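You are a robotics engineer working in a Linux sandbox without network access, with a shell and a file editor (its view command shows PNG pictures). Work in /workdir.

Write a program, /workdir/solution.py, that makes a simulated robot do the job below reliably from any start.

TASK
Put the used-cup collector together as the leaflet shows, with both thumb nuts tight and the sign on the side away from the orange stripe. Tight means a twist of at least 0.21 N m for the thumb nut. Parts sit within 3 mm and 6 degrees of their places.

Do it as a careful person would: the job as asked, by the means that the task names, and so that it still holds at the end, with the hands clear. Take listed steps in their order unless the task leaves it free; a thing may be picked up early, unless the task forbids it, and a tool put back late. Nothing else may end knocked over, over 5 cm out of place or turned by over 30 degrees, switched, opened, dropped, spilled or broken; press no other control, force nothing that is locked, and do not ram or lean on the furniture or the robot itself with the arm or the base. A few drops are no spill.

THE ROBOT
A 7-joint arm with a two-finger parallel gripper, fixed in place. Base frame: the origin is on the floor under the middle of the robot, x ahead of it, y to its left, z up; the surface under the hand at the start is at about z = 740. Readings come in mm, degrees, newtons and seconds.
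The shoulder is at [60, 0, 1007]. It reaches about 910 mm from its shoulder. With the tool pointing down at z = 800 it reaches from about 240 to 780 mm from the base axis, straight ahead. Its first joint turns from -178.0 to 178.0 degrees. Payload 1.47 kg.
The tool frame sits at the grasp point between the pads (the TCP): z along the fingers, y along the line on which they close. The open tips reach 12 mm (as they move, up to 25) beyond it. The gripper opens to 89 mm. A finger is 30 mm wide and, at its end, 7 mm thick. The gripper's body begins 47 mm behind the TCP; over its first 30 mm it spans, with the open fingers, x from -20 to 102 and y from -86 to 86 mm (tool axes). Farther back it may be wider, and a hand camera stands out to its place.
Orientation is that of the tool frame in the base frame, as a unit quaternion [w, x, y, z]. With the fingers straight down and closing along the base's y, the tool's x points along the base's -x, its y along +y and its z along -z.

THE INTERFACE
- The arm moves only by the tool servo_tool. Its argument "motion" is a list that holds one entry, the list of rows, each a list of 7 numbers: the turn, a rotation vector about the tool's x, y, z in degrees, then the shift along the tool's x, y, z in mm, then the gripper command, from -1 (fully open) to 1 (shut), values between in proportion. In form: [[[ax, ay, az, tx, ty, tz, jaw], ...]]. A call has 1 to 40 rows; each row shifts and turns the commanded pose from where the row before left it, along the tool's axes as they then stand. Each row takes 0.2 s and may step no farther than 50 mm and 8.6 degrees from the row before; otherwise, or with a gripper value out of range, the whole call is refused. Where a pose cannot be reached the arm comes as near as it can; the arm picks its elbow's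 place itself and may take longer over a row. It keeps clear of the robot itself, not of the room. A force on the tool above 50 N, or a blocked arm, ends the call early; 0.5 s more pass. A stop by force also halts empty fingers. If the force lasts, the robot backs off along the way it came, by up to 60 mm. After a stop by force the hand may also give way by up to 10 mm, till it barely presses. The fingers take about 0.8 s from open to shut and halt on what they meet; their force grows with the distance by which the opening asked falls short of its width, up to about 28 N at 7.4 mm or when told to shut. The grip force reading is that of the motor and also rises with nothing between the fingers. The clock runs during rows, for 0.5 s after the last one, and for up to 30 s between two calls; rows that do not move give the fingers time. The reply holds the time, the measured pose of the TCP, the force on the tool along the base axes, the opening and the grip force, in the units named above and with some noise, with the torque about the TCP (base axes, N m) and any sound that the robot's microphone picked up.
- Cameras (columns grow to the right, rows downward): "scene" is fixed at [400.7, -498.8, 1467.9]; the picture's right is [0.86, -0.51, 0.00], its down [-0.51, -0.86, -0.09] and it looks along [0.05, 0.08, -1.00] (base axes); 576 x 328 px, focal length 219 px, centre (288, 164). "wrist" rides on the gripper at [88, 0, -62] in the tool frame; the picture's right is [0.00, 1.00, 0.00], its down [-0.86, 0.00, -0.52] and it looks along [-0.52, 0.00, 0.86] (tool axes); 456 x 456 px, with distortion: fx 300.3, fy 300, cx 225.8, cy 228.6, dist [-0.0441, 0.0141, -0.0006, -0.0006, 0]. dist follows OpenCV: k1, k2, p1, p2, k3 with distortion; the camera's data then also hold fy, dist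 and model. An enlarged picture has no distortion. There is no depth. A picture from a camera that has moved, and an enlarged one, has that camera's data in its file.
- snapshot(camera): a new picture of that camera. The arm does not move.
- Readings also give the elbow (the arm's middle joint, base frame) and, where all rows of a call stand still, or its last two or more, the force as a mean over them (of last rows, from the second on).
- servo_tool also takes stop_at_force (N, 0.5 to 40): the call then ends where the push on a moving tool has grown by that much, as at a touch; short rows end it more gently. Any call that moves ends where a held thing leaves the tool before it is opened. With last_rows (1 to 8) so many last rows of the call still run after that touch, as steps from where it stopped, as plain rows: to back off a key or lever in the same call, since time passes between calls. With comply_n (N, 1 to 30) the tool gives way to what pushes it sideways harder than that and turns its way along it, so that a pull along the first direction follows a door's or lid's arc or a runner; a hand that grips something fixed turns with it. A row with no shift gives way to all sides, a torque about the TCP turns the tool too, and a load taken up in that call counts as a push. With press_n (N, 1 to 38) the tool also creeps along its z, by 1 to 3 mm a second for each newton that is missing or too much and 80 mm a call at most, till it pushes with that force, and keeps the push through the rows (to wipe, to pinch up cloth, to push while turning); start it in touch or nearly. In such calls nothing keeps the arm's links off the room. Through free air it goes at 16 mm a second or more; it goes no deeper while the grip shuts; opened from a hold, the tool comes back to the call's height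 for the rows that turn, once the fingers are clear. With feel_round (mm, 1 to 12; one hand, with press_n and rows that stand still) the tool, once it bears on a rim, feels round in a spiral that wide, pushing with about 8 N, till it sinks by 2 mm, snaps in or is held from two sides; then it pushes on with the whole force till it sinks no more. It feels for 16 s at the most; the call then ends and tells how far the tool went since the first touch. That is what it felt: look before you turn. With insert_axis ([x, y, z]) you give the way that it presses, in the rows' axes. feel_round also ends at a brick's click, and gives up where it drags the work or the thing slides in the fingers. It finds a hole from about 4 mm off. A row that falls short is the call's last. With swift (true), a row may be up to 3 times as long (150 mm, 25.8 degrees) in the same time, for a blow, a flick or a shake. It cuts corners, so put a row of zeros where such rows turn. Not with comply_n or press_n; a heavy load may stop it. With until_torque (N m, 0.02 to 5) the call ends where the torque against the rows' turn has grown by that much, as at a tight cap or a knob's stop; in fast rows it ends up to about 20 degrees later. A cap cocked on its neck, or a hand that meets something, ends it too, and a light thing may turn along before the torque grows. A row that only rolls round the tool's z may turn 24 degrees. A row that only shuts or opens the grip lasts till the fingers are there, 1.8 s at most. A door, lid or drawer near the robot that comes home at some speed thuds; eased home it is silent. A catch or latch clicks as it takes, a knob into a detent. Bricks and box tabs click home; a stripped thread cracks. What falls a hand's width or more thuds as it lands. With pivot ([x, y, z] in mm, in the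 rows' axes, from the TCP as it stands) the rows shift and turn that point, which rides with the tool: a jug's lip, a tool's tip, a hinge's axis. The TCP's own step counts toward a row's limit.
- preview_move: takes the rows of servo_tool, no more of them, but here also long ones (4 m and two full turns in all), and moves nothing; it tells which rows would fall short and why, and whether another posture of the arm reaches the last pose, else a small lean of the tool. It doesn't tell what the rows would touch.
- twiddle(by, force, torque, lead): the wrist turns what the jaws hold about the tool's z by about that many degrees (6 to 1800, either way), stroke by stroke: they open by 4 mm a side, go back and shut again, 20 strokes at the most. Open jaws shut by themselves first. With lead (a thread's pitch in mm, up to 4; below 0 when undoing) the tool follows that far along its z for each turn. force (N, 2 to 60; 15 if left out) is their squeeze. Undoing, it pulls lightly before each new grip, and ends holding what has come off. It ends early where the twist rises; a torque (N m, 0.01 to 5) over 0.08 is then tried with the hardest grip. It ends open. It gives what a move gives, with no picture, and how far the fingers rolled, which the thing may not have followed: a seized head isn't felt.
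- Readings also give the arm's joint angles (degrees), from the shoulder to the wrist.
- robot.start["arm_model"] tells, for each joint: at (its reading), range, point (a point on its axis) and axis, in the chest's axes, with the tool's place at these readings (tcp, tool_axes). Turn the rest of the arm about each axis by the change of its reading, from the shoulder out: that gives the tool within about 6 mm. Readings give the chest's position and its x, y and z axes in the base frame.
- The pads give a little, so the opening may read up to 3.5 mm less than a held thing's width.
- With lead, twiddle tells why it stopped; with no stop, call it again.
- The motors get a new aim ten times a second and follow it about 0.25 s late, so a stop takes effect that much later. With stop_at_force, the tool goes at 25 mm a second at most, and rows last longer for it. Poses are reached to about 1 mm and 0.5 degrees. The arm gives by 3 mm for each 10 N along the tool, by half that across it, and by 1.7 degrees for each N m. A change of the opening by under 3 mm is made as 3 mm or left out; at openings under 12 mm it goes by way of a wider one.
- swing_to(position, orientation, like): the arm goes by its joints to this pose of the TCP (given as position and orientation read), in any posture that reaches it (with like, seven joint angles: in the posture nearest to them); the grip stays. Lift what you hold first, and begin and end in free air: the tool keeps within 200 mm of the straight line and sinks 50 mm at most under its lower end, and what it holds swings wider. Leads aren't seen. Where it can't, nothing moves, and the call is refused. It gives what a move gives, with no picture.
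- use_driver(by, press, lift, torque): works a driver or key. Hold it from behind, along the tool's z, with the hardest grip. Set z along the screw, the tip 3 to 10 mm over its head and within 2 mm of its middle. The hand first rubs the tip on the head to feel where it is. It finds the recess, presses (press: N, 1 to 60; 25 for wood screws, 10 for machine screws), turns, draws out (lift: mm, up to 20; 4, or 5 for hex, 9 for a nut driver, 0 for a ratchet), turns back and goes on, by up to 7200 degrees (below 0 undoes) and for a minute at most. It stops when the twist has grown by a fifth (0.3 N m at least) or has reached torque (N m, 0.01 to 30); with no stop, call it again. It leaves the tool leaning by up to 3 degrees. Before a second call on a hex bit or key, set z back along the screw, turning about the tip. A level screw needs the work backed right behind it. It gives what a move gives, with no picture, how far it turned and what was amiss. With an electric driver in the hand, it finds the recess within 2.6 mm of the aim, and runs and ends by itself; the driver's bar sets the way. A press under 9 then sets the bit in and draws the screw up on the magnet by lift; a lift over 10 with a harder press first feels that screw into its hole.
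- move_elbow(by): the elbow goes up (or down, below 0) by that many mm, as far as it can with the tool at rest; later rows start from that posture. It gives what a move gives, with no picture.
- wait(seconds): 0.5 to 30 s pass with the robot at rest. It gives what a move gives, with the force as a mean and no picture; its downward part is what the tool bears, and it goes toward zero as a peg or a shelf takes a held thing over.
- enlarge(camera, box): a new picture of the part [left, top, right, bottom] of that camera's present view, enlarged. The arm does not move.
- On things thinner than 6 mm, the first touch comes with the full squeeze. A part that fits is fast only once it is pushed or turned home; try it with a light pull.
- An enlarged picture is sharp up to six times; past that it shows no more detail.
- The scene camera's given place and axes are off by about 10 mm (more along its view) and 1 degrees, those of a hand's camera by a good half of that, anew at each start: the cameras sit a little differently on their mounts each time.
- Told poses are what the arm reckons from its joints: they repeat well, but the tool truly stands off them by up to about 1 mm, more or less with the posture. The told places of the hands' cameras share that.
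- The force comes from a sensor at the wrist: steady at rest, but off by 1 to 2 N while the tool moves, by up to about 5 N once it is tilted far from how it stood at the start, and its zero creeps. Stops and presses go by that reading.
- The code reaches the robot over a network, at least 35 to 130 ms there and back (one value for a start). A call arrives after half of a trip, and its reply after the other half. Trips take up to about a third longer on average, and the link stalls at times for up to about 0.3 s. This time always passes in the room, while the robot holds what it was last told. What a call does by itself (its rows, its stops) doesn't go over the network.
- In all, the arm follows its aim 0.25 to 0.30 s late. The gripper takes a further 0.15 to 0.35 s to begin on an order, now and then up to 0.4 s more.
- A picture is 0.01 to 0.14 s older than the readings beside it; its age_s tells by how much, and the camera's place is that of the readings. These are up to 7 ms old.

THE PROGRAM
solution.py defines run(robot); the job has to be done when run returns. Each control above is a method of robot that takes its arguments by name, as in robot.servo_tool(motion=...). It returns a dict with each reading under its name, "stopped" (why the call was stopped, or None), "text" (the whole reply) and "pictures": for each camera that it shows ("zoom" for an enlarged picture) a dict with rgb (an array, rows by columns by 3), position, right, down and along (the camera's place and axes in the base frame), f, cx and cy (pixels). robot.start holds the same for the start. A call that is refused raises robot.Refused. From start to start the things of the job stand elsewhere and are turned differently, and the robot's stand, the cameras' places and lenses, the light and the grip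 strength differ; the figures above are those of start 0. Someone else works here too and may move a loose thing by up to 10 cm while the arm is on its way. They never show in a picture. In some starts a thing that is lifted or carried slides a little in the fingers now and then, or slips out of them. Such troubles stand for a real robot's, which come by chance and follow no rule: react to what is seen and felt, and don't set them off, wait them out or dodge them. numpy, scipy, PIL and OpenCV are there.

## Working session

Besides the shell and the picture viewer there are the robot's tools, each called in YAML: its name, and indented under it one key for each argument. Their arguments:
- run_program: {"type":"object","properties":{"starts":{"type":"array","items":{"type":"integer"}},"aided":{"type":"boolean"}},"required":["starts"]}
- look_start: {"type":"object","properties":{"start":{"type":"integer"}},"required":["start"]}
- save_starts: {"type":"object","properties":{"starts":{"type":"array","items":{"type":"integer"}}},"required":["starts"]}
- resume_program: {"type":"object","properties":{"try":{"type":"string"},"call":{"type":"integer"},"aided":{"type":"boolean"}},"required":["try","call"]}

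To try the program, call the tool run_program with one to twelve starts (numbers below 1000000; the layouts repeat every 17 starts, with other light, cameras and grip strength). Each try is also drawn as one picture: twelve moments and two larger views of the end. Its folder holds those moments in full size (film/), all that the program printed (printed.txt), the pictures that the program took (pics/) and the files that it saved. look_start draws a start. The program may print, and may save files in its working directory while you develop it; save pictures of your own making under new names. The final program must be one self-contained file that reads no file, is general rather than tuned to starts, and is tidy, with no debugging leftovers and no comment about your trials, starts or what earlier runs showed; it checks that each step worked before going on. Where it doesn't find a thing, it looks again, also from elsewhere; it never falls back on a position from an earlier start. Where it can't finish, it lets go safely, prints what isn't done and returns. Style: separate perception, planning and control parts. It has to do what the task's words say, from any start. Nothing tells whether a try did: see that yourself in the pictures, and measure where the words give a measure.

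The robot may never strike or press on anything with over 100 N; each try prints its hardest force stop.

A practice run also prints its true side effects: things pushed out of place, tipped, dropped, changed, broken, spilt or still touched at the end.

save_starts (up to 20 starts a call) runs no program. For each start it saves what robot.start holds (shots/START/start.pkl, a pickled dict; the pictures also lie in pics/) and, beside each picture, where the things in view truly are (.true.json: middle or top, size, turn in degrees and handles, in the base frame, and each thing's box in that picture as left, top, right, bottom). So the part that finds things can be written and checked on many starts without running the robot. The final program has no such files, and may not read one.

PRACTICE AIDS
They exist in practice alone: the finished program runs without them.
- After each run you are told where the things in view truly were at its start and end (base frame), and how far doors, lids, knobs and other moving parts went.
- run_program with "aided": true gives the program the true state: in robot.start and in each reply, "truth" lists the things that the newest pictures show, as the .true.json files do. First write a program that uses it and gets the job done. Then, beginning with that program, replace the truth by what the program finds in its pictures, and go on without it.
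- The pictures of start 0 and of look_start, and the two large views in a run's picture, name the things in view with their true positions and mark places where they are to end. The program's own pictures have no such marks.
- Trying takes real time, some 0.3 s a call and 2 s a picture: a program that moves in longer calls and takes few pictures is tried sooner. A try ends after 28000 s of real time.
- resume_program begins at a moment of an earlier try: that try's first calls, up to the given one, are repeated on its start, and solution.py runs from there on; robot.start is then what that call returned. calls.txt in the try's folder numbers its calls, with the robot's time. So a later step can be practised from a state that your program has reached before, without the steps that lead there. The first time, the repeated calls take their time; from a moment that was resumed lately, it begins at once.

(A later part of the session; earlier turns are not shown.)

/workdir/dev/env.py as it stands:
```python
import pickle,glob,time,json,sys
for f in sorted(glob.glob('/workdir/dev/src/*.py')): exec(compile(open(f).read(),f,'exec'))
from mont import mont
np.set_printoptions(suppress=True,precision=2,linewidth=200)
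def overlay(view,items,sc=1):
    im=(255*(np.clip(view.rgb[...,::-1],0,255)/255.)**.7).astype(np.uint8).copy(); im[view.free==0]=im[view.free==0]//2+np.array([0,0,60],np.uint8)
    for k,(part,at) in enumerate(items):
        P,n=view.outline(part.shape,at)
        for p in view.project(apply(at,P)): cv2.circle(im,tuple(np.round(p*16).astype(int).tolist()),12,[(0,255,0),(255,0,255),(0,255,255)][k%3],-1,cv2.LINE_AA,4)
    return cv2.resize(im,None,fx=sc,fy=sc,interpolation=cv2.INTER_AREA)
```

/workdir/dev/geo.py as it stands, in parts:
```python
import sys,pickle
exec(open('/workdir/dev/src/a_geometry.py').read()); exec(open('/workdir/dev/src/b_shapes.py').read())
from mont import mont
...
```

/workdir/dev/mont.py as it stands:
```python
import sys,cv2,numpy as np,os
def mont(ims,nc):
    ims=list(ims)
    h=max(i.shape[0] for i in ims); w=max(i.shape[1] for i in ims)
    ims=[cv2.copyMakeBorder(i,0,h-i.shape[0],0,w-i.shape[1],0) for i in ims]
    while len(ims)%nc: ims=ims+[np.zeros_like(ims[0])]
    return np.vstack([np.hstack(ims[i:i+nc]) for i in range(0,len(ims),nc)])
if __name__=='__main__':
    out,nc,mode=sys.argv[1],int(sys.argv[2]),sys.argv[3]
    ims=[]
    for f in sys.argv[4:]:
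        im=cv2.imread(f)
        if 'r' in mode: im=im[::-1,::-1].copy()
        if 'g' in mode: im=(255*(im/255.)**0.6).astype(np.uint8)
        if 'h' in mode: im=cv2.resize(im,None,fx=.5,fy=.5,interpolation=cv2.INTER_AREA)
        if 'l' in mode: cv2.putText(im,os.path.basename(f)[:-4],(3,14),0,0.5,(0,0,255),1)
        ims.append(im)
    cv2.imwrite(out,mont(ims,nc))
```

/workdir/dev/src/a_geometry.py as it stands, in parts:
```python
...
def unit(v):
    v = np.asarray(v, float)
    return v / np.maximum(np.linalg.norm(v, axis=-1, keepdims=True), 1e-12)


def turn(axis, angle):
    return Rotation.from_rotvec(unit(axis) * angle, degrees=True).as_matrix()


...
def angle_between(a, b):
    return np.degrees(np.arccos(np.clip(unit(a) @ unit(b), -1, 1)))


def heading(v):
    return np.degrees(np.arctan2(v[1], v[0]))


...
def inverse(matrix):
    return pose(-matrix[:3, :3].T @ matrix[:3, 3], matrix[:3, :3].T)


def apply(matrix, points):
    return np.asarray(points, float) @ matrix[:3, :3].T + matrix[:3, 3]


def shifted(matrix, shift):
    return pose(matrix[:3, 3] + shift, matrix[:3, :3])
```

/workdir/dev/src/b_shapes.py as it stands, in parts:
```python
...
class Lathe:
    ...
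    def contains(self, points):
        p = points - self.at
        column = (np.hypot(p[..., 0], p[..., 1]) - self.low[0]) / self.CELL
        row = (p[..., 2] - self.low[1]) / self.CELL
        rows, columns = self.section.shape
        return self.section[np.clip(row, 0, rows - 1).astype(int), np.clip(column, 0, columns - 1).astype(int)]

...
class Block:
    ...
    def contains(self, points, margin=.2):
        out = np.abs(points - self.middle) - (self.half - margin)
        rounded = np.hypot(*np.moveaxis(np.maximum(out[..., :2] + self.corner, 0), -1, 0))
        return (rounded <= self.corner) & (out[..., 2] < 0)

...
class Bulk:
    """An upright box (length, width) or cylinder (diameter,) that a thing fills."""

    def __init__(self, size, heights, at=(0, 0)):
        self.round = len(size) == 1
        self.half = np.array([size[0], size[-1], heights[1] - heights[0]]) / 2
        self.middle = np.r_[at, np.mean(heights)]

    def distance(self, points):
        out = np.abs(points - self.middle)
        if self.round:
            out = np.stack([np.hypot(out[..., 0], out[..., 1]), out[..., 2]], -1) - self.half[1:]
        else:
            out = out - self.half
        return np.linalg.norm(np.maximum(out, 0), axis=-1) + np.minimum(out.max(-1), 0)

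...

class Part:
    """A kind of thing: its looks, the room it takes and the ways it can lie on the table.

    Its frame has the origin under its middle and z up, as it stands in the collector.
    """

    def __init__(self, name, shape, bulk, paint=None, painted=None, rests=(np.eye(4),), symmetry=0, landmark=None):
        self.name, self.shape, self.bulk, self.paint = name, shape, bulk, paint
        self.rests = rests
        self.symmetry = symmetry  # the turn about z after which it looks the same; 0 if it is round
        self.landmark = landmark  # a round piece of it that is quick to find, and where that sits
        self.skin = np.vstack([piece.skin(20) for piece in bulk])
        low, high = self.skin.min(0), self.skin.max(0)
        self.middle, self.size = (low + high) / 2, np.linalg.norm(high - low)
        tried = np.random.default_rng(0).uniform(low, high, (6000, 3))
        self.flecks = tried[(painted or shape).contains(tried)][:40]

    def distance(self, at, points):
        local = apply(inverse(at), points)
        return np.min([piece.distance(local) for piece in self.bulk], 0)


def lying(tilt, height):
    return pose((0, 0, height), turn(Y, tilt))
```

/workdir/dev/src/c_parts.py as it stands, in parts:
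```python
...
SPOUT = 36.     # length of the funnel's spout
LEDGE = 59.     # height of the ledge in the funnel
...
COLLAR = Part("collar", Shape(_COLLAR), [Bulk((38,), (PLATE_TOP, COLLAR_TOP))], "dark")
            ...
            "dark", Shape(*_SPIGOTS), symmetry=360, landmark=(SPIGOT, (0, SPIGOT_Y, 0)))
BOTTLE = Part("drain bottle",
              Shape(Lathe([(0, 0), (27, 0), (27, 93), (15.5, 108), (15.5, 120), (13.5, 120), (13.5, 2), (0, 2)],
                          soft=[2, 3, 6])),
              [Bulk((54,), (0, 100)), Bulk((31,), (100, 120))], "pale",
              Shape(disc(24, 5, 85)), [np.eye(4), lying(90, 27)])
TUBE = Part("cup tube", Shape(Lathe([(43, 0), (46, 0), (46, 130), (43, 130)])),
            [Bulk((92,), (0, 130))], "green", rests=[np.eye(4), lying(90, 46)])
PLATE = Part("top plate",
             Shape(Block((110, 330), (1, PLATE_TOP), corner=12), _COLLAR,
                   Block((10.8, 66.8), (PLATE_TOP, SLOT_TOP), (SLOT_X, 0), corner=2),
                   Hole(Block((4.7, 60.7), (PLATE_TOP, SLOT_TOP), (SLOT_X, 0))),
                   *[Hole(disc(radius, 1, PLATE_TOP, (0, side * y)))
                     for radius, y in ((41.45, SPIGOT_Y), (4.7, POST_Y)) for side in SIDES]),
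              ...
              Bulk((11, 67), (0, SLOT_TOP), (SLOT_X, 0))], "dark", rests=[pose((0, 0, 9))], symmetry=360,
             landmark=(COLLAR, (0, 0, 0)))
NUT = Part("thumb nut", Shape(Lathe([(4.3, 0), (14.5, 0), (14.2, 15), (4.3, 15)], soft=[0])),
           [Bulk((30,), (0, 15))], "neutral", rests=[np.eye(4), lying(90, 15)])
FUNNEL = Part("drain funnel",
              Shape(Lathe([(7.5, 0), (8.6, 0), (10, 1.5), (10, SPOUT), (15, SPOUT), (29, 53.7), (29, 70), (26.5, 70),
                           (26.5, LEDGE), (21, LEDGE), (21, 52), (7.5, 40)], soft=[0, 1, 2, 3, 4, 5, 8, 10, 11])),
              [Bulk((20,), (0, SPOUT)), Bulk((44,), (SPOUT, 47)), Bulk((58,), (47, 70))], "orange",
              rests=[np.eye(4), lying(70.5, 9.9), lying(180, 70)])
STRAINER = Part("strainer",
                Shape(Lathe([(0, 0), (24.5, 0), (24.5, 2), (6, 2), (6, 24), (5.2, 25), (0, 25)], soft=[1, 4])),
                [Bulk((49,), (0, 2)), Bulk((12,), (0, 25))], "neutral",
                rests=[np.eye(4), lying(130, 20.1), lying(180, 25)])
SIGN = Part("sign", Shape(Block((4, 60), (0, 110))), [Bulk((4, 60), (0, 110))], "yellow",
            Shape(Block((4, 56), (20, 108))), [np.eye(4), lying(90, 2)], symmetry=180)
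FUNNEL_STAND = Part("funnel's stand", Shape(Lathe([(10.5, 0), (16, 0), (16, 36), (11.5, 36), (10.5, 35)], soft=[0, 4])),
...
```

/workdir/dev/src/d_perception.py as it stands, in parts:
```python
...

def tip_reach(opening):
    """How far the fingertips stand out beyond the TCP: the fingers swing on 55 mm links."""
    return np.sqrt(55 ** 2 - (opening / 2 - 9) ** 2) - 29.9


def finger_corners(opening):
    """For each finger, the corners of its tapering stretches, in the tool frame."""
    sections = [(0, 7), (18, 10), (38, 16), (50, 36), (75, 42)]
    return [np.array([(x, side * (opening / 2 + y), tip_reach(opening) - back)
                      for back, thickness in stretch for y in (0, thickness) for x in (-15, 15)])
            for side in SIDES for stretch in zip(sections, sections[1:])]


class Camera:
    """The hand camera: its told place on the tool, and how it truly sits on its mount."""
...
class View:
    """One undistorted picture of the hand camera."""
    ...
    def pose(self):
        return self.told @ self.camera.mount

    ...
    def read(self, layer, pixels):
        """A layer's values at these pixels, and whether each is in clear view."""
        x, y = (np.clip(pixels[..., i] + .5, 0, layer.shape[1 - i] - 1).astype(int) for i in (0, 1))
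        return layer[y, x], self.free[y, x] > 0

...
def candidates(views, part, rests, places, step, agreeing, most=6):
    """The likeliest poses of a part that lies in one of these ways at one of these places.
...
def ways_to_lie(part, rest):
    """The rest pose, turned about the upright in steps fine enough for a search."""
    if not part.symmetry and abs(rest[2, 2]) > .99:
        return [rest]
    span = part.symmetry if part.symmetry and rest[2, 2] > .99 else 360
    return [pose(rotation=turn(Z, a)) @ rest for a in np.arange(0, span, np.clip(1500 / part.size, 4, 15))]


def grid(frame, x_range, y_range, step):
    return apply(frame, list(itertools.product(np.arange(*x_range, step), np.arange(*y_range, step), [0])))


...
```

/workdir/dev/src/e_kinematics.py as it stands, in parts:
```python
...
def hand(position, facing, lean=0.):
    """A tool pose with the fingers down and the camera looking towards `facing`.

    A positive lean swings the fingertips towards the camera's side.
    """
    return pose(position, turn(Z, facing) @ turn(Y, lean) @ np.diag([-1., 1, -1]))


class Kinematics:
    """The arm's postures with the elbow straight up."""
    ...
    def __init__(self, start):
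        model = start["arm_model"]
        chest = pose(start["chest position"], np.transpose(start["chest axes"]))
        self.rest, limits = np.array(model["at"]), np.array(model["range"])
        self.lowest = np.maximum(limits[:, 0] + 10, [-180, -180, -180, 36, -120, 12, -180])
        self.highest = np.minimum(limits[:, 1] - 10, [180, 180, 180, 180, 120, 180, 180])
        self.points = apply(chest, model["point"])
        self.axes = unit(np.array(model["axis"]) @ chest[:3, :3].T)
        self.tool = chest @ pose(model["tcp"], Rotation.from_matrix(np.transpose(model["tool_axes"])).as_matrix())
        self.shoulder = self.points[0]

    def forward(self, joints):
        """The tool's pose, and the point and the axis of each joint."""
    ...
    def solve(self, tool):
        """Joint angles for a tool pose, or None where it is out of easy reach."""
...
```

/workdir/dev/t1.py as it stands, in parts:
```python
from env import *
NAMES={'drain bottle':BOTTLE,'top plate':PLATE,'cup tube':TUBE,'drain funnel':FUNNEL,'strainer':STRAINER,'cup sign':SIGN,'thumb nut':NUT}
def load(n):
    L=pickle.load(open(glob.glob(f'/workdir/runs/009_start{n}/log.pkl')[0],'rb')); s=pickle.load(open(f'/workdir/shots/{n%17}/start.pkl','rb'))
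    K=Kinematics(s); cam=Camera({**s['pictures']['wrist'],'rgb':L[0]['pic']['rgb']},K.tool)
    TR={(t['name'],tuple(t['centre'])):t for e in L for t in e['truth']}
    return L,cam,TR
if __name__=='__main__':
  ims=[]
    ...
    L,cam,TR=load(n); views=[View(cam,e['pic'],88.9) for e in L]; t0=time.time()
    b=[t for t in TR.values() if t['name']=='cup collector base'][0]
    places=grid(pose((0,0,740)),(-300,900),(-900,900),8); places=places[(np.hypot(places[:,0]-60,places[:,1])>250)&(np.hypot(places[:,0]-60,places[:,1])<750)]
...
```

```bash
cd /workdir/dev; python - <<'E'
p='src/b_shapes.py'; s=open(p).read()
a=s.index('class Part:'); b=s.index('def lying')
s=s[:a]+'''class Grip:
    """A way to hold a part: the fingers close on `point`, which lies `bite` behind their tips."""

    def __init__(self, point, bite, width, opening, spins=(0,), leans=range(-120, 121, 10)):
        self.point, self.bite, self.width, self.opening = np.array(point, float), bite, width, opening
        self.spins, self.leans = spins, leans


class Part:
    """A kind of thing: its looks, the room it takes, the ways it can lie on the table and how it is held.

    Its frame has the origin under its middle and z up, as it stands in the collector.
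    """

    def __init__(self, name, shape, bulk, paint, painted=None, rests=(np.eye(4),), symmetry=0, landmark=None,
                 grip=None):
        self.name, self.shape, self.bulk, self.paint = name, shape, bulk, paint
        self.rests, self.grip = rests, grip
        self.symmetry = symmetry  # the turn about z after which it looks the same; 0 if it is round
        self.landmark = landmark  # a round piece of it that is quick to find, and where that sits
        self.skin = np.vstack([piece.skin(15) for piece in bulk])
        low, high = self.skin.min(0), self.skin.max(0)
        self.middle, self.size = (low + high) / 2, np.linalg.norm(high - low)
        tried = np.random.default_rng(0).uniform(low, high, (6000, 3))
        self.flecks = tried[(painted or shape).contains(tried)][:40]


class Thing:
    """A part in its present place."""

    def __init__(self, part, at):
        self.part, self.at = part, at
        self.seat = None  # where it has been fitted, in the frame of the thing that carries it

    @property
    def middle(self):
        return apply(self.at, self.part.middle)

    @property
    def skin(self):
        return apply(self.at, self.part.skin)


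'''+s[b:]
open(p,'w').write(s)
p='src/c_parts.py'; s=open(p).read()
s=s.replace('''[np.eye(4), lying(90, 27)])''','''[np.eye(4), lying(90, 27)],
              grip=Grip((0, 0, 78), 14, 54, 78))''')
s=s.replace('''rests=[np.eye(4), lying(90, 46)])''','''rests=[np.eye(4), lying(90, 46)],
            grip=Grip((0, 44.5, 116), 14, 4, 34, spins=(0, 180)))''')
s=s.replace('''landmark=(COLLAR, (0, 0, 0)))''','''landmark=(COLLAR, (0, 0, 0)),
             grip=Grip((0, 0, 14), 6.5, 38, 54, spins=(0, 180, 90, 270), leans=[0]))''')
s=s.replace('''rests=[np.eye(4), lying(90, 15)])''','''rests=[np.eye(4), lying(90, 15)], grip=Grip((0, 0, 9), 6, 29, 46))''')
s=s.replace('''lying(180, 70)])''','''lying(180, 70)], grip=Grip((0, 0, 62), 12, 58, 80))''')
s=s.replace('''lying(180, 25)])''','''lying(180, 25)], grip=Grip((0, 0, 19), 6, 12, 28))''')
s=s.replace('''[np.eye(4), lying(90, 2)], symmetry=180)''','''[np.eye(4), lying(90, 2)], symmetry=180,
            grip=Grip((0, 0, 94), 14, 4, 28, spins=[90]))''')
open(p,'w').write(s)
E
cat > src/f_planning.py <<'E'
def hand_points(opening):
    """Points all over the gripper, its camera and the wrist, in the tool frame."""
    fingers = [(x, side * (opening / 2 + share * np.interp(back, *FINGER)), tip_reach(opening) - back)
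               for side in SIDES for back in range(0, 76, 5) for x in (-15, -5, 5, 15) for share in (0, .5, 1)]
    return np.vstack([fingers, _HAND_BODY])


_HAND_BODY = np.vstack([piece.skin(14) for piece in (
    Bulk((44, 100), (-77, -47)), Bulk((76, 116), (-150, -77)), Bulk((96,), (-290, -150)),
    Bulk((34, 60), (-88, -47), (87, 0)), Bulk((66, 40), (-150, -88), (71, 0)))])


class Scene:
    """The things of the job, and the room around them that the arm must keep out of.

    `site` lies under the middle of the base, with x pointing away from the robot.
    """

    def __init__(self, site, shoulder, overhead_camera):
        self.site, self.things = site, []
        leaflet = site @ pose((87, 0, 100), turn(Y, 36))
        self.table = (Bulk((3000, 3000), (-100, 0)), site)
        self.robot = (Bulk((240,), (-600, 100)), pose(shoulder))
        self.surroundings = [
            (Bulk((260, 450), (0, 100), (207, 0)), site), (Bulk((10, 430), (0, 332), (5, 0)), leaflet),
            (Bulk((100, 3000), (0, 900), (350, 0)), site), (Bulk((100,), (-30, 200)), pose(overhead_camera)),
            (Bulk((540, 400), (0, 70), (30, 670)), site), (Bulk((220, 400), (0, 370), (190, 670)), site),
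            (Bulk((540, 400), (0, 40), (30, -680)), site)]

    def of(self, part):
        return [thing for thing in self.things if thing.part is part]

    def obstacles(self, without=()):
        return self.surroundings + [(piece, thing.at) for thing in self.things if thing not in without
                                    for piece in thing.part.bulk]

    def open_table(self, step):
        """Places all over the table where a part may lie."""
        places = grid(np.eye(4), (-260, 290), (-470, 460), step)
        return apply(self.site, places[(places[:, 0] < 78) | (np.abs(places[:, 1]) > 222)])


def gap(points, obstacles, enough=40.):
    """The least distance from the points to the obstacles, counted up to `enough`."""
    middle = (points.min(0) + points.max(0)) / 2
    radius = np.linalg.norm(points - middle, axis=1).max()
    for bulk, at in obstacles:
        back = inverse(at)
        if bulk.distance(apply(back, middle)) < radius + enough:
            enough = min(enough, bulk.distance(apply(back, points)).min())
    return enough


def backed(tool, distance):
    return shifted(tool, -distance * tool[:3, 2])


def spins(part):
    """The turns about its own axis that leave a part looking the same."""
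    return [pose(rotation=turn(Z, angle)) for angle in range(0, 360, part.symmetry or 15)]


class Planner:
    """Chooses tool poses and paths that the arm can reach and that touch nothing."""
    LINK_RADIUS = 58

    def __init__(self, kinematics, scene, camera):
        self.kinematics, self.scene, self.camera = kinematics, scene, camera

    def room(self, joints, points, without=(), table=True):
        """How far the arm, and these points that ride on the tool, are from everything."""
        tool, centres, _ = self.kinematics.forward(joints)
        obstacles = self.scene.obstacles(without) + [self.scene.table] * table
        links = np.vstack([np.linspace(a, b, 8) for a, b in zip(centres[3:6], centres[4:7])])
        return min(gap(apply(tool, points), obstacles + [self.scene.robot]),
                   gap(links, obstacles + [self.scene.table], 40 + self.LINK_RADIUS) - self.LINK_RADIUS)

    def free(self, tool, points, margin):
        joints = self.kinematics.solve(tool)
        return joints is not None and self.room(joints, points) > margin

    def viewpoint(self, target, distance, facing, lean, points):
        """A free tool pose that shows the target from about this distance and side."""
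        options = itertools.product(range(-180, 180, 30), (0, -15, 15, -30, 30), (1, .8, 1.2, .6))
        for aside, tilt, share in sorted(options, key=lambda o: abs(o[0]) / 3 + abs(o[1]) + 70 * abs(o[2] - 1)):
            tool = hand((0, 0, 0), facing + aside, lean + tilt)
            tool = shifted(tool, target - apply(tool @ self.camera.on_tool, share * distance * Z))
            if self.free(tool, points, 30):
                return tool
        return None

    def route(self, joints, goal, points):
        """The postures to swing through on the way to the goal; None if there is no free way."""
        end = self.kinematics.solve(goal)
        if end is None:
            return None
        start = self.kinematics.forward(joints)[0]
        margin = min(22, self.room(joints, points) - 2, self.room(end, points) - 2)

        def clear(a, b):
            count = int(np.abs(b - a) @ [12, 12, 6, 9, 6, 6, 3] / 25) + 2
            return all(self.room(q, points) > margin for q in np.linspace(a, b, count)[1:-1])

        def above(tool, height):
            inward = unit((self.kinematics.shoulder - tool[:3, 3]) * [1, 1, 0])
            for drawn_in in (0, 50, 100, 160):
                raised = shifted(tool, (height - tool[2, 3]) * Z + drawn_in * inward)
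                if self.free(raised, points, margin):
                    return self.kinematics.solve(raised)
            return None

        if clear(joints, end):
            return [end]
        for drawn_back, rise in itertools.product((False, True), range(0, 300, 50)):
            height = max(start[2, 3], goal[2, 3]) + rise
            stops = [above(start, height), above(goal, height), end]
            if drawn_back:
                front = pose(apply(self.scene.site, (-150, 0, 0)))
                stops[1:1] = [above(front @ pose(rotation=tool[:3, :3]), height) for tool in (start, goal)]
            stops = [q for q in stops if q is not None]
            if all(clear(a, b) for a, b in zip([joints] + stops, stops)):
                return [b for a, b in zip([joints] + stops, stops) if np.abs(b - a).max() > 1 or b is end]
        return None

    def holds(self, part):
        """The tool's poses in the part's frame that hold it, the straightest first."""
        grip, size = part.grip, tip_reach(part.grip.width)
        for lean, spin in itertools.product(sorted(grip.leans, key=abs), grip.spins):
            hold = backed(hand(grip.point, spin, lean), size - grip.bite)
            if gap(apply(hold, _HAND_BODY), [(piece, np.eye(4)) for piece in part.bulk]) > 3:
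                yield hold, abs(lean)

    def stance(self, part, at, hold, way_out, without, wish=None):
        """The best turn of a part at `at` for the hand to stand in this hold, and its drawback.

        The hand has to be free there, and also a little way out in the direction `way_out`.
        """
        points, options = hand_points(part.grip.opening), []
        for spin in spins(part):
            tool = at @ spin @ hold
            if abs(tool[2, 1]) > .15 or gap(apply(tool, points), [self.scene.table]) < 1:
                continue
            room = min(gap(apply(shifted(tool, out * unit(way_out - tool[:3, 2])), points),
                           self.scene.obstacles(without), 20) for out in (0, 35, 70))
            if room > 2:
                options.append((60 / room + angle_between(tool[:3, 2], -Z) / 4 + (wish(tool) if wish else 0), spin))
        best = (np.inf, None)
        for drawback, spin in sorted(options, key=lambda option: option[0]):
            if drawback >= best[0]:
                break
            tool = at @ spin @ hold
            postures = [self.kinematics.solve(t) for t in (tool, shifted(tool, 50 * Z), backed(tool, 60))]
            if all(q is not None and self.room(q, points, without, table=False) > 2 for q in postures):
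                drawback += max(0, abs(postures[0][6]) - 130) / 10 + max(0, postures[0][3] - 140) / 5
                best = min(best, (drawback, spin), key=lambda option: option[0])
        return best

    def grasp(self, thing, seat, wish=None):
        """The hold (tool pose in the thing's frame) for picking a thing up so that it can be put at `seat`."""
        best = (np.inf, None)
        for hold, lean in self.holds(thing.part):
            if lean / 4 >= best[0]:
                break
            picking, spin = self.stance(thing.part, thing.at, hold, Z, [thing])
            if picking < best[0]:
                placing = self.stance(thing.part, seat, hold, Z, [thing], wish)[0]
                best = min(best, (picking + placing + lean / 4, spin @ hold), key=lambda option: option[0])
        return best[1]
E
python - <<'E'
p='/workdir/dev/src/d_perception.py'; s=open(p).read()
s=s.replace('''def tip_reach(opening):''','''FINGER = (0, 18, 38, 50, 75), (7, 10, 16, 36, 42)  # its thickness at these distances behind the tip


def tip_reach(opening):''',1)
s=s.replace('''sections = [(0, 7), (18, 10), (38, 16), (50, 36), (75, 42)]''','''sections = list(zip(*FINGER))''')
open(p,'w').write(s)
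E
cat > lay.py <<'E'
from env import *
NAMES={'drain bottle':BOTTLE,'top plate':PLATE,'cup tube':TUBE,'drain funnel':FUNNEL,'strainer':STRAINER,'cup sign':SIGN,'thumb nut':NUT}
def truth(n):
    T={}
    for f in glob.glob(f'/workdir/shots/{n}/pics/*.true.json'):
        j=json.load(open(f)); j=j if isinstance(j,list) else j.get('things',j)
        for t in j: T[(t['name'],tuple(t['centre']))]=t
    for f in glob.glob(f'/workdir/runs/009_start*/log.pkl'):
        if int(f.split('start')[1].split('/')[0])%17==n:
            for e in pickle.load(open(f,'rb')):
                for t in e['truth']: T[(t['name'],tuple(t['centre']))]=t
    out=[]
    for t in T.values():
        if not any(o['name']==t['name'] and np.linalg.norm(np.subtract(o['centre'],t['centre']))<15 for o in out): out.append(t)
    return out
if __name__=='__main__':
  for n in range(17):
    T=truth(n); b=[t for t in T if t['name']=='cup collector base']
    B=pose([*b[0]['centre'][:2],740],turn(Z,b[0]['yaw']+90)) if b else None
    print(n,'' if b else 'NOBASE',' '.join('%s(%d,%d|r%d%s)'%(t['name'].split()[-1][:4],*(apply(inverse(B),t['centre'])[:2] if b else t['centre'][:2]),np.hypot(t['centre'][0]-60,t['centre'][1]),' t%d'%t['tilt'] if t['tilt']>1 else '') for t in T if t['name'] in NAMES))
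E
python lay.py
```

```text
0  bott(17,-232|r584) plat(-164,15|r312) tube(-164,253|r342) tube(93,315|r603) funn(36,-381|r691 t71) stra(-156,-270|r478) sign(-93,-335|r568) nut(-60,-241|r526) nut(-179,-195|r407)
1 NOBASE bott(630,-399|r695) plat(345,-100|r302) tube(399,204|r395) tube(567,241|r561) funn(486,-455|r623 t3) stra(464,-346|r531) sign(416,-435|r562) nut(314,-321|r409) nut(348,-438|r524)
2  bott(11,-245|r678) plat(-165,0|r437) tube(-150,375|r555) tube(109,365|r775) funn(130,-292|r806) stra(-85,-220|r581) sign(-93,-335|r636) nut(-188,-241|r504) nut(-44,-321|r668)
3  bott(-25,-259|r589) plat(-165,0|r322) tube(-162,341|r345) tube(10,323|r491) funn(58,-312|r686) stra(-147,-220|r478) sign(-93,-335|r602) nut(-221,-264|r473) nut(-162,-302|r535)
4  bott(-9,-256|r589) plat(-156,32|r360) tube(-164,314|r445) tube(-5,270|r560) funn(199,-335|r810) stra(84,-326|r706) sign(-93,-335|r567) nut(-156,-203|r436) nut(-182,-292|r474)
5  bott(-118,-242|r405) plat(-152,-27|r259) tube(-171,257|r308) tube(14,358|r516) funn(-16,-383|r578 t71) stra(164,-266|r646) sign(-93,-335|r492) nut(-155,-358|r475) nut(-228,-276|r368)
6  bott(-13,-222|r516) plat(-165,0|r338) tube(-198,355|r505) tube(-19,255|r569) funn(174,-256|r704) stra(-161,-250|r393) sign(-94,-335|r496) nut(-166,-357|r453) nut(-87,-219|r446)
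7  bott(-7,-258|r444) plat(-165,0|r240) tube(-185,299|r409) tube(-41,258|r473) funn(50,-349|r540) stra(-146,-256|r327) sign(-94,-335|r418) nut(-223,-205|r235) nut(-139,-336|r387)
8  bott(85,-276|r664) plat(-146,62|r322 t3) tube(-217,369|r372) tube(34,306|r545) funn(-33,-249|r552) stra(-178,-292|r480) sign(-93,-335|r568) nut(-162,-220|r437) nut(-188,-148|r368)
9  bott(14,-289|r602) plat(-133,57|r389 t6) tube(-132,369|r538) tube(89,327|r693) funn(144,-292|r721) stra(-108,-197|r451) sign(-94,-334|r535) nut(-217,-163|r338) nut(-183,-236|r405)
10  bott(-3,-248|r567) plat(-164,0|r352) tube(-89,380|r577) tube(91,304|r684) funn(215,-293|r787) stra(-90,-223|r478) sign(-94,-334|r535) nut(-161,-267|r441) nut(-166,-357|r496)
11  bott(6,-217|r540) plat(-166,0|r305) tube(-143,251|r385) tube(37,364|r599) funn(-31,-314|r563) stra(94,-348|r684) sign(-94,-335|r531) nut(-55,-225|r491) nut(-137,-333|r501)
12  bott(35,-223|r513) plat(-191,38|r209 t5) tube(-109,302|r384) tube(38,367|r540) funn(-6,-282|r515 t69) stra(-115,-191|r373) sign(-93,-335|r492) nut(-214,-329|r422) nut(125,-328|r646)
13  bott(5,-220|r653) plat(-165,0|r412) tube(-144,392|r518) tube(3,284|r602) funn(111,-309|r789) stra(-78,-229|r586) sign(-94,-334|r637) nut(-197,-224|r487) nut(-35,-313|r669)
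14  bott(-20,-225|r633) plat(-165,0|r412) tube(-149,309|r471) tube(109,286|r704) funn(62,-328|r757) stra(-94,-234|r575) sign(-94,-334|r637) nut(-199,-207|r475) nut(-145,-325|r594)
15  bott(-41,-236|r608) plat(-154,0|r389) tube(-111,259|r422) tube(76,312|r617) funn(72,-278|r724) stra(-36,-323|r670) sign(-94,-334|r638) nut(-124,-267|r568) nut(-183,-293|r549)
16  bott(-30,-249|r611) plat(-164,0|r405) tube(-175,353|r500) tube(-40,262|r570) funn(-151,-386|r597) stra(53,-333|r724) sign(-93,-335|r605) nut(-139,-256|r521) nut(-209,-241|r456)
```

```bash
cd /workdir/dev; cat > t7.py <<'E'
from lay import *
import t1
def scene_of(n):
    T=truth(n); b=[t for t in T if t['name']=='cup collector base']
    B=pose([*b[0]['centre'][:2],740],turn(Z,b[0]['yaw']+90)) if b else pose([510,-100,740])
    s=pickle.load(open(f'/workdir/shots/{n}/start.pkl','rb')); K=Kinematics(s); cam=Camera(s['pictures']['wrist'],K.tool)
    S=Scene(B,K.shoulder,s['pictures']['scene']['position']); S.things=[Thing(BASE,B),Thing(FUNNEL_STAND,B@pose((0,-333,0)))]
    for t in T:
        if t['name'] in NAMES:
            p=NAMES[t['name']]; at=pose([*t['centre'][:2],t['foot_top_z'][0] if p is not PLATE else 750],turn(Z,t['yaw']+90))
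            if t['tilt']>60:
                L,c2,_=t1.load({0:17,5:22,12:29}[n]); c2.mount,_=pickle.load(open(f'cal{ {0:17,5:22,12:29}[n] }.pkl','rb')); views=[View(c2,e['pic'],88.9) for e in L]
                at=candidates(views,p,ways_to_lie(p,p.rests[1]),S.open_table(6),6,2,1)[0]; print('   funnel axis heading in site',heading((inverse(B)@at)[:3,2]))
            S.things.append(Thing(p,at))
    return S,K,cam
if __name__=='__main__':
  for n in map(int,sys.argv[1:]):
    S,K,cam=scene_of(n); P=Planner(K,S,cam); B=S.site; PL=B@pose((0,0,PLATE_FOOT)); FU=PL@pose((0,0,COLLAR_TOP-SPOUT))
    jobs=[(S.of(BOTTLE)[0],B@pose((0,0,DECK)))]+[(t,B@pose((0,s*82,DECK))) for t,s in zip(S.of(TUBE),SIDES)]+[(S.of(PLATE)[0],PL)]+[(t,PL@pose((0,s*147,6))) for t,s in zip(S.of(NUT),SIDES)]+[(S.of(FUNNEL)[0],FU),(S.of(STRAINER)[0],FU@pose((0,0,LEDGE))),(S.of(SIGN)[0],PL@pose((45,0,6)))]
    out=[]
    for th,seat in jobs:
        t0=time.time(); h=P.grasp(th,seat); p=th.part
        if h is None: out.append(p.name[-6:]+' NONE'); th.at=seat; continue
        tool=th.at@h; d,spin=P.stance(p,seat,h,Z,[th]); t2=seat@spin@h; t1_=time.time()
        pts=np.vstack([hand_points(p.grip.width),apply(inverse(h),p.skin)])
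        S.things.remove(th); q=K.solve(shifted(tool,50*Z)); r=P.route(q,shifted(t2,55*Z),pts); S.things.append(th); th.at=seat
        f=lambda T:'%d/%d'%(heading(-(inverse(B)@T)[:3,0]),angle_between(T[:3,2],-Z))
        out.append('%s %s>%s r%s(%.0f,%.0fs)'%(p.name[-4:],f(tool),f(t2),'NONE' if r is None else len(r),t1_-t0,time.time()-t1_))
    print(n,' | '.join(out),flush=True)
E
(python t7.py 0 1 2 3 4 5 6 7 8 > o1.txt & python t7.py 9 10 11 12 13 14 15 16 > o2.txt; wait); cat o1.txt o2.txt
```

```text
   funnel axis heading in site -64.61330216640422
0 ttle 60/0>89/0 r3(1,0s) | tube 116/0>-120/0 r3(2,0s) | tube -104/0>105/0 r3(1,0s) | late 89/0>-90/0 r3(0,0s) |  nut 105/0>75/0 r3(1,0s) |  nut 96/0>59/0 r3(1,0s) | nnel 115/9>-135/80 r3(2,0s) | iner 2/0>-75/0 r3(2,0s) | sign 89/0>89/0 r3(0,0s)
1 ttle 40/0>-135/0 r3(1,0s) | tube -137/0>59/0 r3(1,0s) | tube 162/0>59/0 r3(1,0s) | late 89/0>89/0 r3(0,0s) |  nut 12/0>29/0 r3(1,0s) |  nut -4/0>-75/0 r3(1,0s) | nnel -171/0>89/0 r3(1,0s) | iner 95/0>44/0 r3(2,0s) | sign 89/0>89/0 r3(0,0s)
2 ttle 42/0>75/0 r3(1,0s) | tube 103/0>105/0 r3(1,0s) | tube 69/19>45/19 r3(6,0s) | late 89/0>89/0 r3(0,0s) |  nut 17/0>59/0 r3(1,0s) |  nut -171/0>59/0 r3(1,0s) | nnel 21/39>-30/39 r3(3,0s) | iner 38/0>89/0 r3(2,0s) | sign 89/0>89/0 r3(0,0s)
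3 ttle 16/0>45/0 r3(1,0s) | tube 117/0>45/0 r3(2,0s) | tube -109/0>59/0 r3(1,0s) | late 89/0>89/0 r3(0,0s) |  nut 143/0>29/0 r3(1,0s) |  nut 0/0>60/0 r3(1,0s) | nnel 15/0>119/0 r3(1,0s) | iner 8/0>45/0 r3(2,0s) | sign 89/0>89/0 r3(0,0s)
4 ttle 35/0>59/0 r3(1,0s) | tube 138/0>59/0 r3(1,0s) | tube -62/0>59/0 r3(1,1s) | late -87/0>89/0 r3(0,0s) |  nut 70/0>29/0 r3(1,0s) |  nut -110/0>75/0 r3(1,0s) | nnel 6/29>-45/29 r3(4,0s) | iner 28/0>59/0 r3(3,0s) | sign 89/0>89/0 r3(0,0s)
   funnel axis heading in site -123.52367426827065
5 ttle 123/0>135/0 r3(1,0s) | tube 135/0>44/0 r3(3,0s) | tube 141/0>-45/0 r3(1,0s) |  plate NONE |  nut 5/0>-165/0 r3(1,0s) |  nut 102/0>74/0 r3(1,0s) | nnel -123/40>165/29 r3(1,0s) | rainer NONE | sign 89/0>89/0 r3(0,0s)
6 ttle 53/0>60/0 r3(1,0s) | tube -43/0>59/0 r3(1,0s) | tube -144/0>75/0 r3(1,0s) | late 89/0>89/0 r3(0,0s) |  nut 8/0>44/0 r3(1,0s) |  nut 45/0>105/0 r3(1,0s) | funnel NONE | iner 37/0>59/0 r3(3,0s) | sign 89/0>89/0 r3(0,0s)
7 ttle 32/0>105/0 r3(1,0s) | tube 110/0>44/0 r3(2,0s) | tube 101/0>-45/0 r3(1,0s) |  plate NONE | mb nut NONE | mb nut NONE | nnel 28/0>119/0 r3(1,0s) | iner 91/0>59/0 r3(3,0s) | sign 89/0>89/0 r3(0,0s)
8 ttle 62/0>-120/0 rNONE(1,0s) | tube -94/0>135/0 r3(2,0s) | tube -140/0>59/0 r3(2,0s) | late 89/0>89/0 r3(0,0s) |  nut -115/0>89/0 r3(1,0s) |  nut 17/0>-105/0 r3(1,0s) | nnel 93/0>-165/0 r3(1,0s) | iner 5/0>45/0 r3(2,0s) | sign 89/0>89/0 r3(0,0s)
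9 ttle 32/0>59/0 r3(1,0s) | tube 106/0>105/0 r3(1,0s) | tube 95/0>-45/0 r3(2,1s) | late -88/0>-90/0 rNONE(0,0s) |  nut -111/0>150/0 r3(1,0s) |  nut -110/0>165/0 r3(1,0s) | nnel 45/9>-45/9 r3(2,0s) | iner 31/0>60/0 r3(3,0s) | sign 89/0>89/0 r2(0,0s)
10 ttle 94/0>59/0 r3(1,0s) | tube 164/0>59/0 r3(1,0s) | tube 83/0>-45/0 r3(2,0s) | late -90/0>-90/0 r3(0,0s) |  nut -169/0>180/0 r3(1,0s) |  nut 7/0>105/0 r3(1,0s) | nnel 32/39>-30/39 r3(3,0s) | iner 48/0>59/0 r3(2,0s) | sign 89/0>89/0 r3(0,0s)
11 ttle 131/0>135/0 r3(1,0s) | tube -80/0>59/0 r3(1,0s) | tube 91/0>-45/0 r3(1,0s) | late -87/0>-90/0 r3(0,0s) |  nut 101/0>-90/0 r3(1,0s) | mb nut NONE | nnel 163/0>59/0 r3(1,0s) | iner 26/0>45/0 r3(2,0s) | sign 89/0>89/0 r3(0,0s)
   funnel axis heading in site 97.37260471306503
12 ttle 53/0>-60/0 r3(1,0s) | tube -100/0>135/0 r3(1,0s) | tube 149/0>-45/0 r3(1,0s) |  plate NONE |  nut 132/0>29/0 r3(1,0s) |  nut 172/0>75/0 r3(1,0s) | nnel 97/10>29/59 r3(1,0s) | iner 11/0>45/0 r3(3,0s) | sign 89/0>89/0 r3(0,0s)
13 ttle 59/0>-135/0 r3(1,0s) | tube -54/0>59/0 r3(1,0s) | tube -124/0>59/0 r3(1,0s) | late -90/0>-90/0 r3(0,0s) |  nut -107/0>29/0 r3(1,0s) |  nut 169/0>180/0 r3(1,0s) | nnel 16/29>-45/29 r3(5,0s) | iner 31/0>45/0 r3(3,0s) | sign 89/0>89/0 r3(0,0s)
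14 ttle 108/0>45/0 rNONE(1,0s) | tube 150/0>59/0 r3(1,0s) | tube 75/0>75/0 r3(2,0s) | late -90/0>-90/0 r3(0,0s) |  nut 18/0>105/0 r5(1,1s) |  nut 3/0>-59/0 r5(1,0s) | nnel 135/9>120/9 r2(2,0s) | iner -75/0>-75/0 r3(2,0s) | sign 89/0>89/0 r3(0,0s)
15 ttle -175/0>59/0 r5(1,0s) | tube 170/0>59/0 r3(1,0s) | tube -94/0>59/0 r3(1,0s) | late -94/0>-90/0 r3(0,0s) | mb nut NONE |  nut 6/0>59/0 r3(1,0s) | nnel 78/9>120/9 rNONE(3,1s) | iner 166/0>-135/0 r5(2,1s) | sign 89/0>89/0 r3(0,0s)
16 ttle 169/0>59/0 r3(1,0s) | tube -160/0>59/0 r3(1,0s) | tube 177/0>59/0 r3(1,0s) | late 89/0>89/0 r3(0,0s) |  nut -81/0>-75/0 r3(1,0s) |  nut 118/0>75/0 r3(1,0s) | nnel 18/0>59/0 r3(1,0s) | rainer NONE | sign 89/0>89/0 r3(0,0s)
```

```bash
cd /workdir/dev; cat > t8.py <<'E'
from t7 import *
def why(n,part,k=0,gone=()):
    S,K,cam=scene_of(n); P=Planner(K,S,cam); B=S.site
    S.things=[t for t in S.things if t.part not in gone]
    th=S.of(part)[k]; print('layout',n,part.name,apply(inverse(B),th.middle))
    pts=hand_points(part.grip.opening)
    for hold,lean in list(P.holds(part))[:5:2]:
        out=[]
        for spin in spins(part)[::2]:
            tool=th.at@spin@hold
            g=[min(gap(apply(shifted(tool,o*unit(Z-tool[:3,2])),pts),[ob],20) for o in (0,35,70)) for ob in S.obstacles([th])]
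            qs=[K.solve(t) for t in (tool,shifted(tool,50*Z),backed(tool,60))]
            out.append('%d:%d(o%d)%s'%(heading(-(inverse(B)@tool)[:3,0]),min(g),np.argmin(g),''.join('-' if q is None else ('+' if P.room(q,pts,[th],False)>2 else 'x') for q in qs)))
        print('  lean',lean,'table %.1f'%gap(apply(tool,pts),[S.table]),*out)
why(5,PLATE,0,(BOTTLE,TUBE)); why(7,NUT,0,(BOTTLE,TUBE,PLATE)); why(12,PLATE,0,(BOTTLE,TUBE)); why(5,STRAINER,0,(BOTTLE,TUBE,PLATE,NUT,FUNNEL)); why(16,STRAINER,0,(BOTTLE,TUBE,PLATE,NUT,FUNNEL));why(6,FUNNEL,0,(BOTTLE,TUBE,PLATE,NUT)); why(11,NUT,1,(BOTTLE,TUBE,PLATE)); why(15,NUT,0,(BOTTLE,TUBE,PLATE))
s=pickle.load(open(f'/workdir/shots/7/start.pkl','rb')); K=Kinematics(s); K.lowest[:]=-400;K.highest[:]=400
for r in (180,210,240,270,300,350): print(r,K.solve(hand([60+r,0,770],90)))
E
python t8.py
```

```text
   funnel axis heading in site -123.52367426827065
layout 5 top plate [-152.  -27.   21.]
  lean 0 table 19.6 -2:20(o0)-++
  lean 0 table 19.6 88:20(o0)-++
layout 7 thumb nut [-223.  -205.     7.5]
  lean 0 table 4.5 -165:20(o0)--- -135:20(o0)--- -105:20(o0)--- -75:20(o0)--- -45:20(o0)--- -14:20(o0)--- 14:20(o0)--- 45:20(o0)--- 74:20(o0)--- 105:20(o0)--- 135:20(o0)--- 164:20(o0)---
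  lean 10 table 2.0 -165:20(o0)--- -135:20(o0)--- -105:20(o0)+++ -75:20(o0)+++ -45:20(o0)--- -14:20(o0)+++ 14:20(o0)+++ 45:20(o0)--- 74:20(o0)--- 105:20(o0)--- 135:20(o0)--- 164:20(o0)---
  lean 20 table -0.3 -165:20(o0)--- -135:20(o0)--+ -105:20(o0)+++ -75:20(o0)+++ -45:20(o0)--- -14:20(o0)--- 14:20(o0)+++ 45:20(o0)+++ 74:20(o0)--- 105:20(o0)--- 135:20(o0)--- 164:20(o0)---
   funnel axis heading in site 97.37260471306503
layout 12 top plate [-191.   38.   21.]
  lean 0 table 19.6 -1:20(o0)---
  lean 0 table 19.6 88:20(o0)---
   funnel axis heading in site -123.52367426827065
layout 5 strainer [ 164.  -266.    12.5]
  lean 0 table 13.1 13:-15(o0)xxx 43:-10(o0)xxx 72:-2(o1)xxx 102:0(o1)xxx 133:-9(o0)xxx 163:-15(o0)xxx -167:-15(o0)xxx -137:-14(o0)xxx -107:-14(o0)xxx -77:-14(o0)xxx -46:-14(o0)xxx -17:-15(o0)---
  lean 10 table 10.6 13:-18(o0)xxx 43:-18(o0)xxx 72:-6(o0)xxx 102:-4(o1)xxx 133:-17(o0)xxx 163:-18(o0)xxx -167:-13(o0)xxx -137:-4(o1)xxx -107:-4(o1)xxx -77:-4(o1)xxx -46:-4(o1)xxx -17:-12(o0)---
  lean 20 table 8.4 13:-23(o2)x-- 43:-25(o0)xxx 72:-17(o0)xxx 102:-15(o0)xxx 133:-24(o0)xxx 163:-21(o0)xxx -167:-10(o0)xx+ -137:-1(o1)+xx -107:-4(o1)xxx -77:-4(o1)xx- -46:-4(o1)--- -17:-21(o2)---
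layout 16 strainer [  53.03 -333.05   12.5 ]
  lean 0 table 13.1 -102:7(o0)--- -72:8(o10)--- -42:10(o10)--- -12:20(o0)--- 17:19(o10)--- 48:8(o10)--- 78:10(o10)--- 108:8(o10)--- 138:10(o10)--- 168:20(o0)--- -162:19(o10)--- -132:8(o10)---
  lean 10 table 10.6 -101:9(o10)--- -72:9(o10)--- -42:11(o10)--- -12:20(o0)--- 17:18(o10)--- 48:10(o10)--- 78:10(o10)+++ 108:8(o10)+++ 138:7(o10)+++ 168:17(o10)+++ -162:16(o10)+++ -132:5(o10)+-+
  lean 20 table 8.4 -102:9(o10)--- -72:10(o10)--- -42:11(o10)--- -12:19(o10)--- 17:18(o10)--- 48:10(o10)--- 78:11(o10)+++ 108:7(o10)+++ 138:2(o10)+++ 167:13(o10)+++ -162:11(o10)+++ -132:1(o10)x++
layout 6 drain funnel [ 174. -256.   35.]
  lean 0 table 40.0 33:-19(o0)xxx 63:-7(o0)xxx 92:-4(o1)xxx 122:-10(o0)xxx 153:-20(o0)xxx -177:-20(o0)xxx -147:-19(o0)xxx -117:-7(o0)xxx -87:-4(o1)xxx -57:-10(o0)xxx -26:-20(o0)--- 2:-20(o0)xxx
  lean 10 table 40.0 33:-22(o0)--- 63:-11(o0)x-- 92:-4(o1)xxx 122:-14(o0)xxx 153:-22(o0)xxx -177:-20(o0)xxx -147:-18(o0)xxx -117:-4(o1)xxx -87:-4(o1)--- -57:-7(o0)--- -26:-19(o0)--- 2:-21(o0)---
  lean 20 table 40.0 32:-23(o0)--- 63:-15(o0)--- 92:-4(o1)xxx 122:-16(o0)xxx 153:-24(o0)xxx -177:-20(o0)xxx -147:-17(o0)xxx -117:-4(o1)xxx -87:-4(o1)--- -57:-8(o0)--- -26:-21(o2)--- 2:-33(o2)---
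layout 11 thumb nut [-137.18 -333.75    7.5 ]
  lean 0 table 4.5 40:-1(o16)xxx 70:-1(o16)xxx 99:-1(o16)xxx 130:-1(o16)xxx 160:-1(o16)x++ -169:-1(o16)x++ -140:-1(o16)xxx -109:-1(o16)xxx -80:-1(o16)xxx -50:-1(o16)--- -19:-1(o16)x++ 9:-1(o16)x++
  lean 10 table 2.0 40:-1(o16)xxx 70:-1(o16)xxx 100:-1(o16)xxx 130:-1(o16)xx+ 160:4(o16)+++ -170:5(o16)+++ -140:0(o16)x++ -109:-1(o16)xxx -80:-1(o16)xxx -50:-1(o16)--- -19:-1(o16)x+x 9:-1(o16)x++
  lean 20 table -0.3 40:-1(o16)xxx 70:-1(o16)xxx 99:-1(o16)xxx 130:-1(o16)--- 160:-1(o16)x++ -170:-1(o16)x++ -140:0(o16)x++ -109:-1(o16)xx+ -80:-1(o16)xxx -50:-1(o16)--- -19:-1(o16)xxx 9:-1(o16)x+x
layout 15 thumb nut [-124.45 -267.29    7.5 ]
  lean 0 table 4.5 41:-1(o16)xxx 71:-1(o16)x++ 101:-1(o16)x++ 131:-1(o16)x++ 161:2(o16)+++ -169:-1(o16)x++ -139:-1(o16)xxx -108:-1(o16)x++ -79:4(o16)+++ -49:9(o16)--- -18:2(o16)+++ 10:-1(o16)x++
  lean 10 table 2.0 41:-1(o16)xx+ 71:4(o16)+++ 101:-1(o16)x++ 131:-1(o16)x++ 161:8(o16)+++ -169:0(o16)x++ -139:-1(o16)xxx -108:-1(o16)xxx -79:-1(o16)x++ -49:-1(o16)--- -18:0(o16)x++ 10:-1(o16)xxx
  lean 20 table -0.3 41:0(o16)xx+ 71:12(o16)+++ 100:-1(o16)x++ 131:-1(o16)-++ 160:-1(o16)x++ -169:12(o16)+++ -139:-1(o16)xx+ -108:-1(o16)xxx -79:-1(o16)x+x -49:-1(o16)--- -18:-1(o16)x+x 10:-1(o16)xxx
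180 [  0.01 -38.1    0.   186.98   0.    31.12  90.03]
210 [  0.   -26.41   0.   180.95  -0.    25.46  90.03]
240 [ -0.   -18.14   0.   175.13  -0.    23.01  90.03]
270 [ -0.   -11.58   0.   169.35  -0.    22.22  90.02]
300 [ -0.    -5.99   0.   163.57  -0.    22.42  90.02]
350 [ -0.01   2.14   0.   153.78  -0.    24.08  90.02]
```

```bash
cd /workdir/dev; python - <<'E'
p='src/b_shapes.py'; s=open(p).read()
s=s.replace('''    def __init__(self, size, heights, at=(0, 0)):
        self.round = len(size) == 1
''','''    def __init__(self, size, heights, at=(0, 0), bore=0):
        self.round, self.bore = len(size) == 1, bore
''')
s=s.replace('''            out = np.stack([np.hypot(out[..., 0], out[..., 1]), out[..., 2]], -1) - self.half[1:]
''','''            radius = np.hypot(out[..., 0], out[..., 1])
            across = np.maximum(radius - self.half[0], self.bore / 2 - radius if self.bore else -np.inf)
            out = np.stack([across, out[..., 2] - self.half[2]], -1)
''')
open(p,'w').write(s)
p='src/c_parts.py'; s=open(p).read()
s=s.replace('''Bulk((44,), (SPOUT, 47)), Bulk((58,), (47, 70))], "orange",''','''Bulk((44,), (SPOUT, LEDGE)), Bulk((58,), (47, 70), bore=53)], "orange",''')
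s=s.replace('''grip=Grip((0, 0, 19), 6, 12, 28)''','''grip=Grip((0, 0, 20), 6, 12, 26)''')
s=s.replace('''spins=(0, 180, 90, 270), leans=[0]))''','''spins=(0, 180, 90, 270), leans=(0, -5, 5, -10, 10)))''')
s=s.replace('''grip=Grip((0, 0, 14), 6.5, 38, 54,''','''grip=Grip((0, 0, 14), 5, 38, 54,''')
open(p,'w').write(s)
p='src/e_kinematics.py'; s=open(p).read()
s=s.replace('''np.minimum(limits[:, 1] - 10, [180, 180, 180, 180, 120, 180, 180])''','''np.minimum(limits[:, 1] - [10, 10, 10, 3, 10, 10, 10], [180, 180, 180, 180, 120, 180, 180])''')
open(p,'w').write(s)
p='src/f_planning.py'; s=open(p).read()
s=s.replace('Bulk((76, 116), (-150, -77)), Bulk((96,), (-290, -150))','Bulk((76, 106), (-150, -77)), Bulk((88,), (-290, -150))')
open(p,'w').write(s)
p='t7.py'; s=open(p).read()
s=s.replace("PL@pose((0,s*147,6))","PL@pose((0,s*147,21))")
open(p,'w').write(s)
E
python t7.py 5 6 7 11 12 15 16 | grep -v axis | tr '|' '\n' | grep -E "NONE|^[0-9]|late|iner|nnel" | tr '\n' '|' | sed 's/|\([0-9]\)/\n\1/g'; echo; cat > t8b.py <<'E'
exec(open('t8.py').read().split('why(5,PLATE')[0].replace('[:5:2]','[1:8:2]').replace('spins(part)[::2]','spins(part)').replace("out.append(","30<heading(-(inverse(B)@tool)[:3,0])<130 and out.append("))
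why(5,STRAINER,0,(BOTTLE,TUBE,PLATE,NUT,FUNNEL));why(6,FUNNEL,0,(BOTTLE,TUBE,PLATE,NUT))
E
python t8b.py
```

```text
5 ttle 123/0>135/0 r3(1,0s) | late 88/0>89/0 r3(0,0s) | nnel -123/40>165/29 r3(1,0s) | iner 88/9>150/9 r3(2,0s) 
6 ttle 53/0>60/0 r3(1,0s) | late 89/0>89/0 r3(0,0s) | funnel NONE | iner 22/0>60/0 r3(3,0s) 
7 ttle 32/0>105/0 r3(1,0s) | late 89/0>89/0 r3(0,0s) |  nut 9/9>-149/9 rNONE(1,0s) | nnel 28/0>119/0 r3(1,0s) | iner 46/0>104/0 r3(3,0s) 
11 ttle 115/0>119/0 r3(1,0s) | late -87/0>-90/0 r3(0,0s) |  nut -5/9>-45/9 rNONE(1,0s) | nnel 163/0>59/0 r3(1,0s) | iner 26/0>180/0 r3(2,0s) 
12 ttle -6/0>-60/0 r3(1,0s) | late 179/4>180/4 r3(0,0s) | nnel 97/10>14/59 r3(2,0s) | iner 11/0>45/0 r3(3,0s) 
15 ttle -175/0>59/0 r5(1,0s) | late -94/0>-90/0 r3(0,0s) |  nut -93/9>-105/9 rNONE(1,0s) | nnel 78/9>120/9 rNONE(3,1s) | iner 166/0>-90/0 r3(1,0s) 
16 ttle 169/0>59/0 r3(1,0s) | late 89/0>89/0 r3(0,0s) | nnel 18/0>59/0 r3(1,0s) | iner -177/9>-60/9 r3(3,0s) |
   funnel axis heading in site -123.52367426827065
layout 5 strainer [ 164.  -266.    12.5]
  lean 10 table 11.5 43:-2(o0)xx+ 58:5(o0)+++ 72:16(o1)+++ 88:20(o0)+++ 102:19(o0)+++ 117:8(o0)+++
  lean 20 table 9.3 43:5(o0)+++ 58:15(o0)+++ 72:19(o0)+++ 88:20(o0)+++ 102:20(o0)++- 117:17(o0)---
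  lean 30 table 7.4 43:11(o0)+++ 58:16(o0)+++ 72:19(o0)+++ 88:20(o0)--- 102:20(o0)--- 117:12(o2)---
  lean 40 table 3.7 43:15(o0)+++ 58:17(o0)+++ 72:20(o0)++- 88:20(o0)--- 102:20(o0)--- 118:-10(o2)---
layout 6 drain funnel [ 174. -256.   35.]
  lean 10 table 40.0 33:-18(o0)xxx 48:-12(o0)xx+ 63:-4(o0)x++ 78:5(o0)++- 92:12(o0)--- 108:1(o0)--- 122:-7(o0)---
  lean 20 table 40.0 32:-17(o0)xxx 48:-12(o0)xx+ 63:-4(o0)x++ 78:5(o0)+-- 92:12(o0)--- 108:1(o0)--- 122:-8(o0)---
  lean 30 table 40.0 33:-17(o0)xx+ 48:-12(o0)x++ 63:-4(o0)x++ 78:5(o0)--- 92:12(o0)--- 108:1(o0)--- 122:-8(o0)---
  lean 40 table 38.3 33:-16(o0)xx+ 48:-11(o0)x++ 63:-4(o0)x++ 78:6(o0)--- 92:13(o0)--- 108:1(o0)--- 122:-32(o2)---
```

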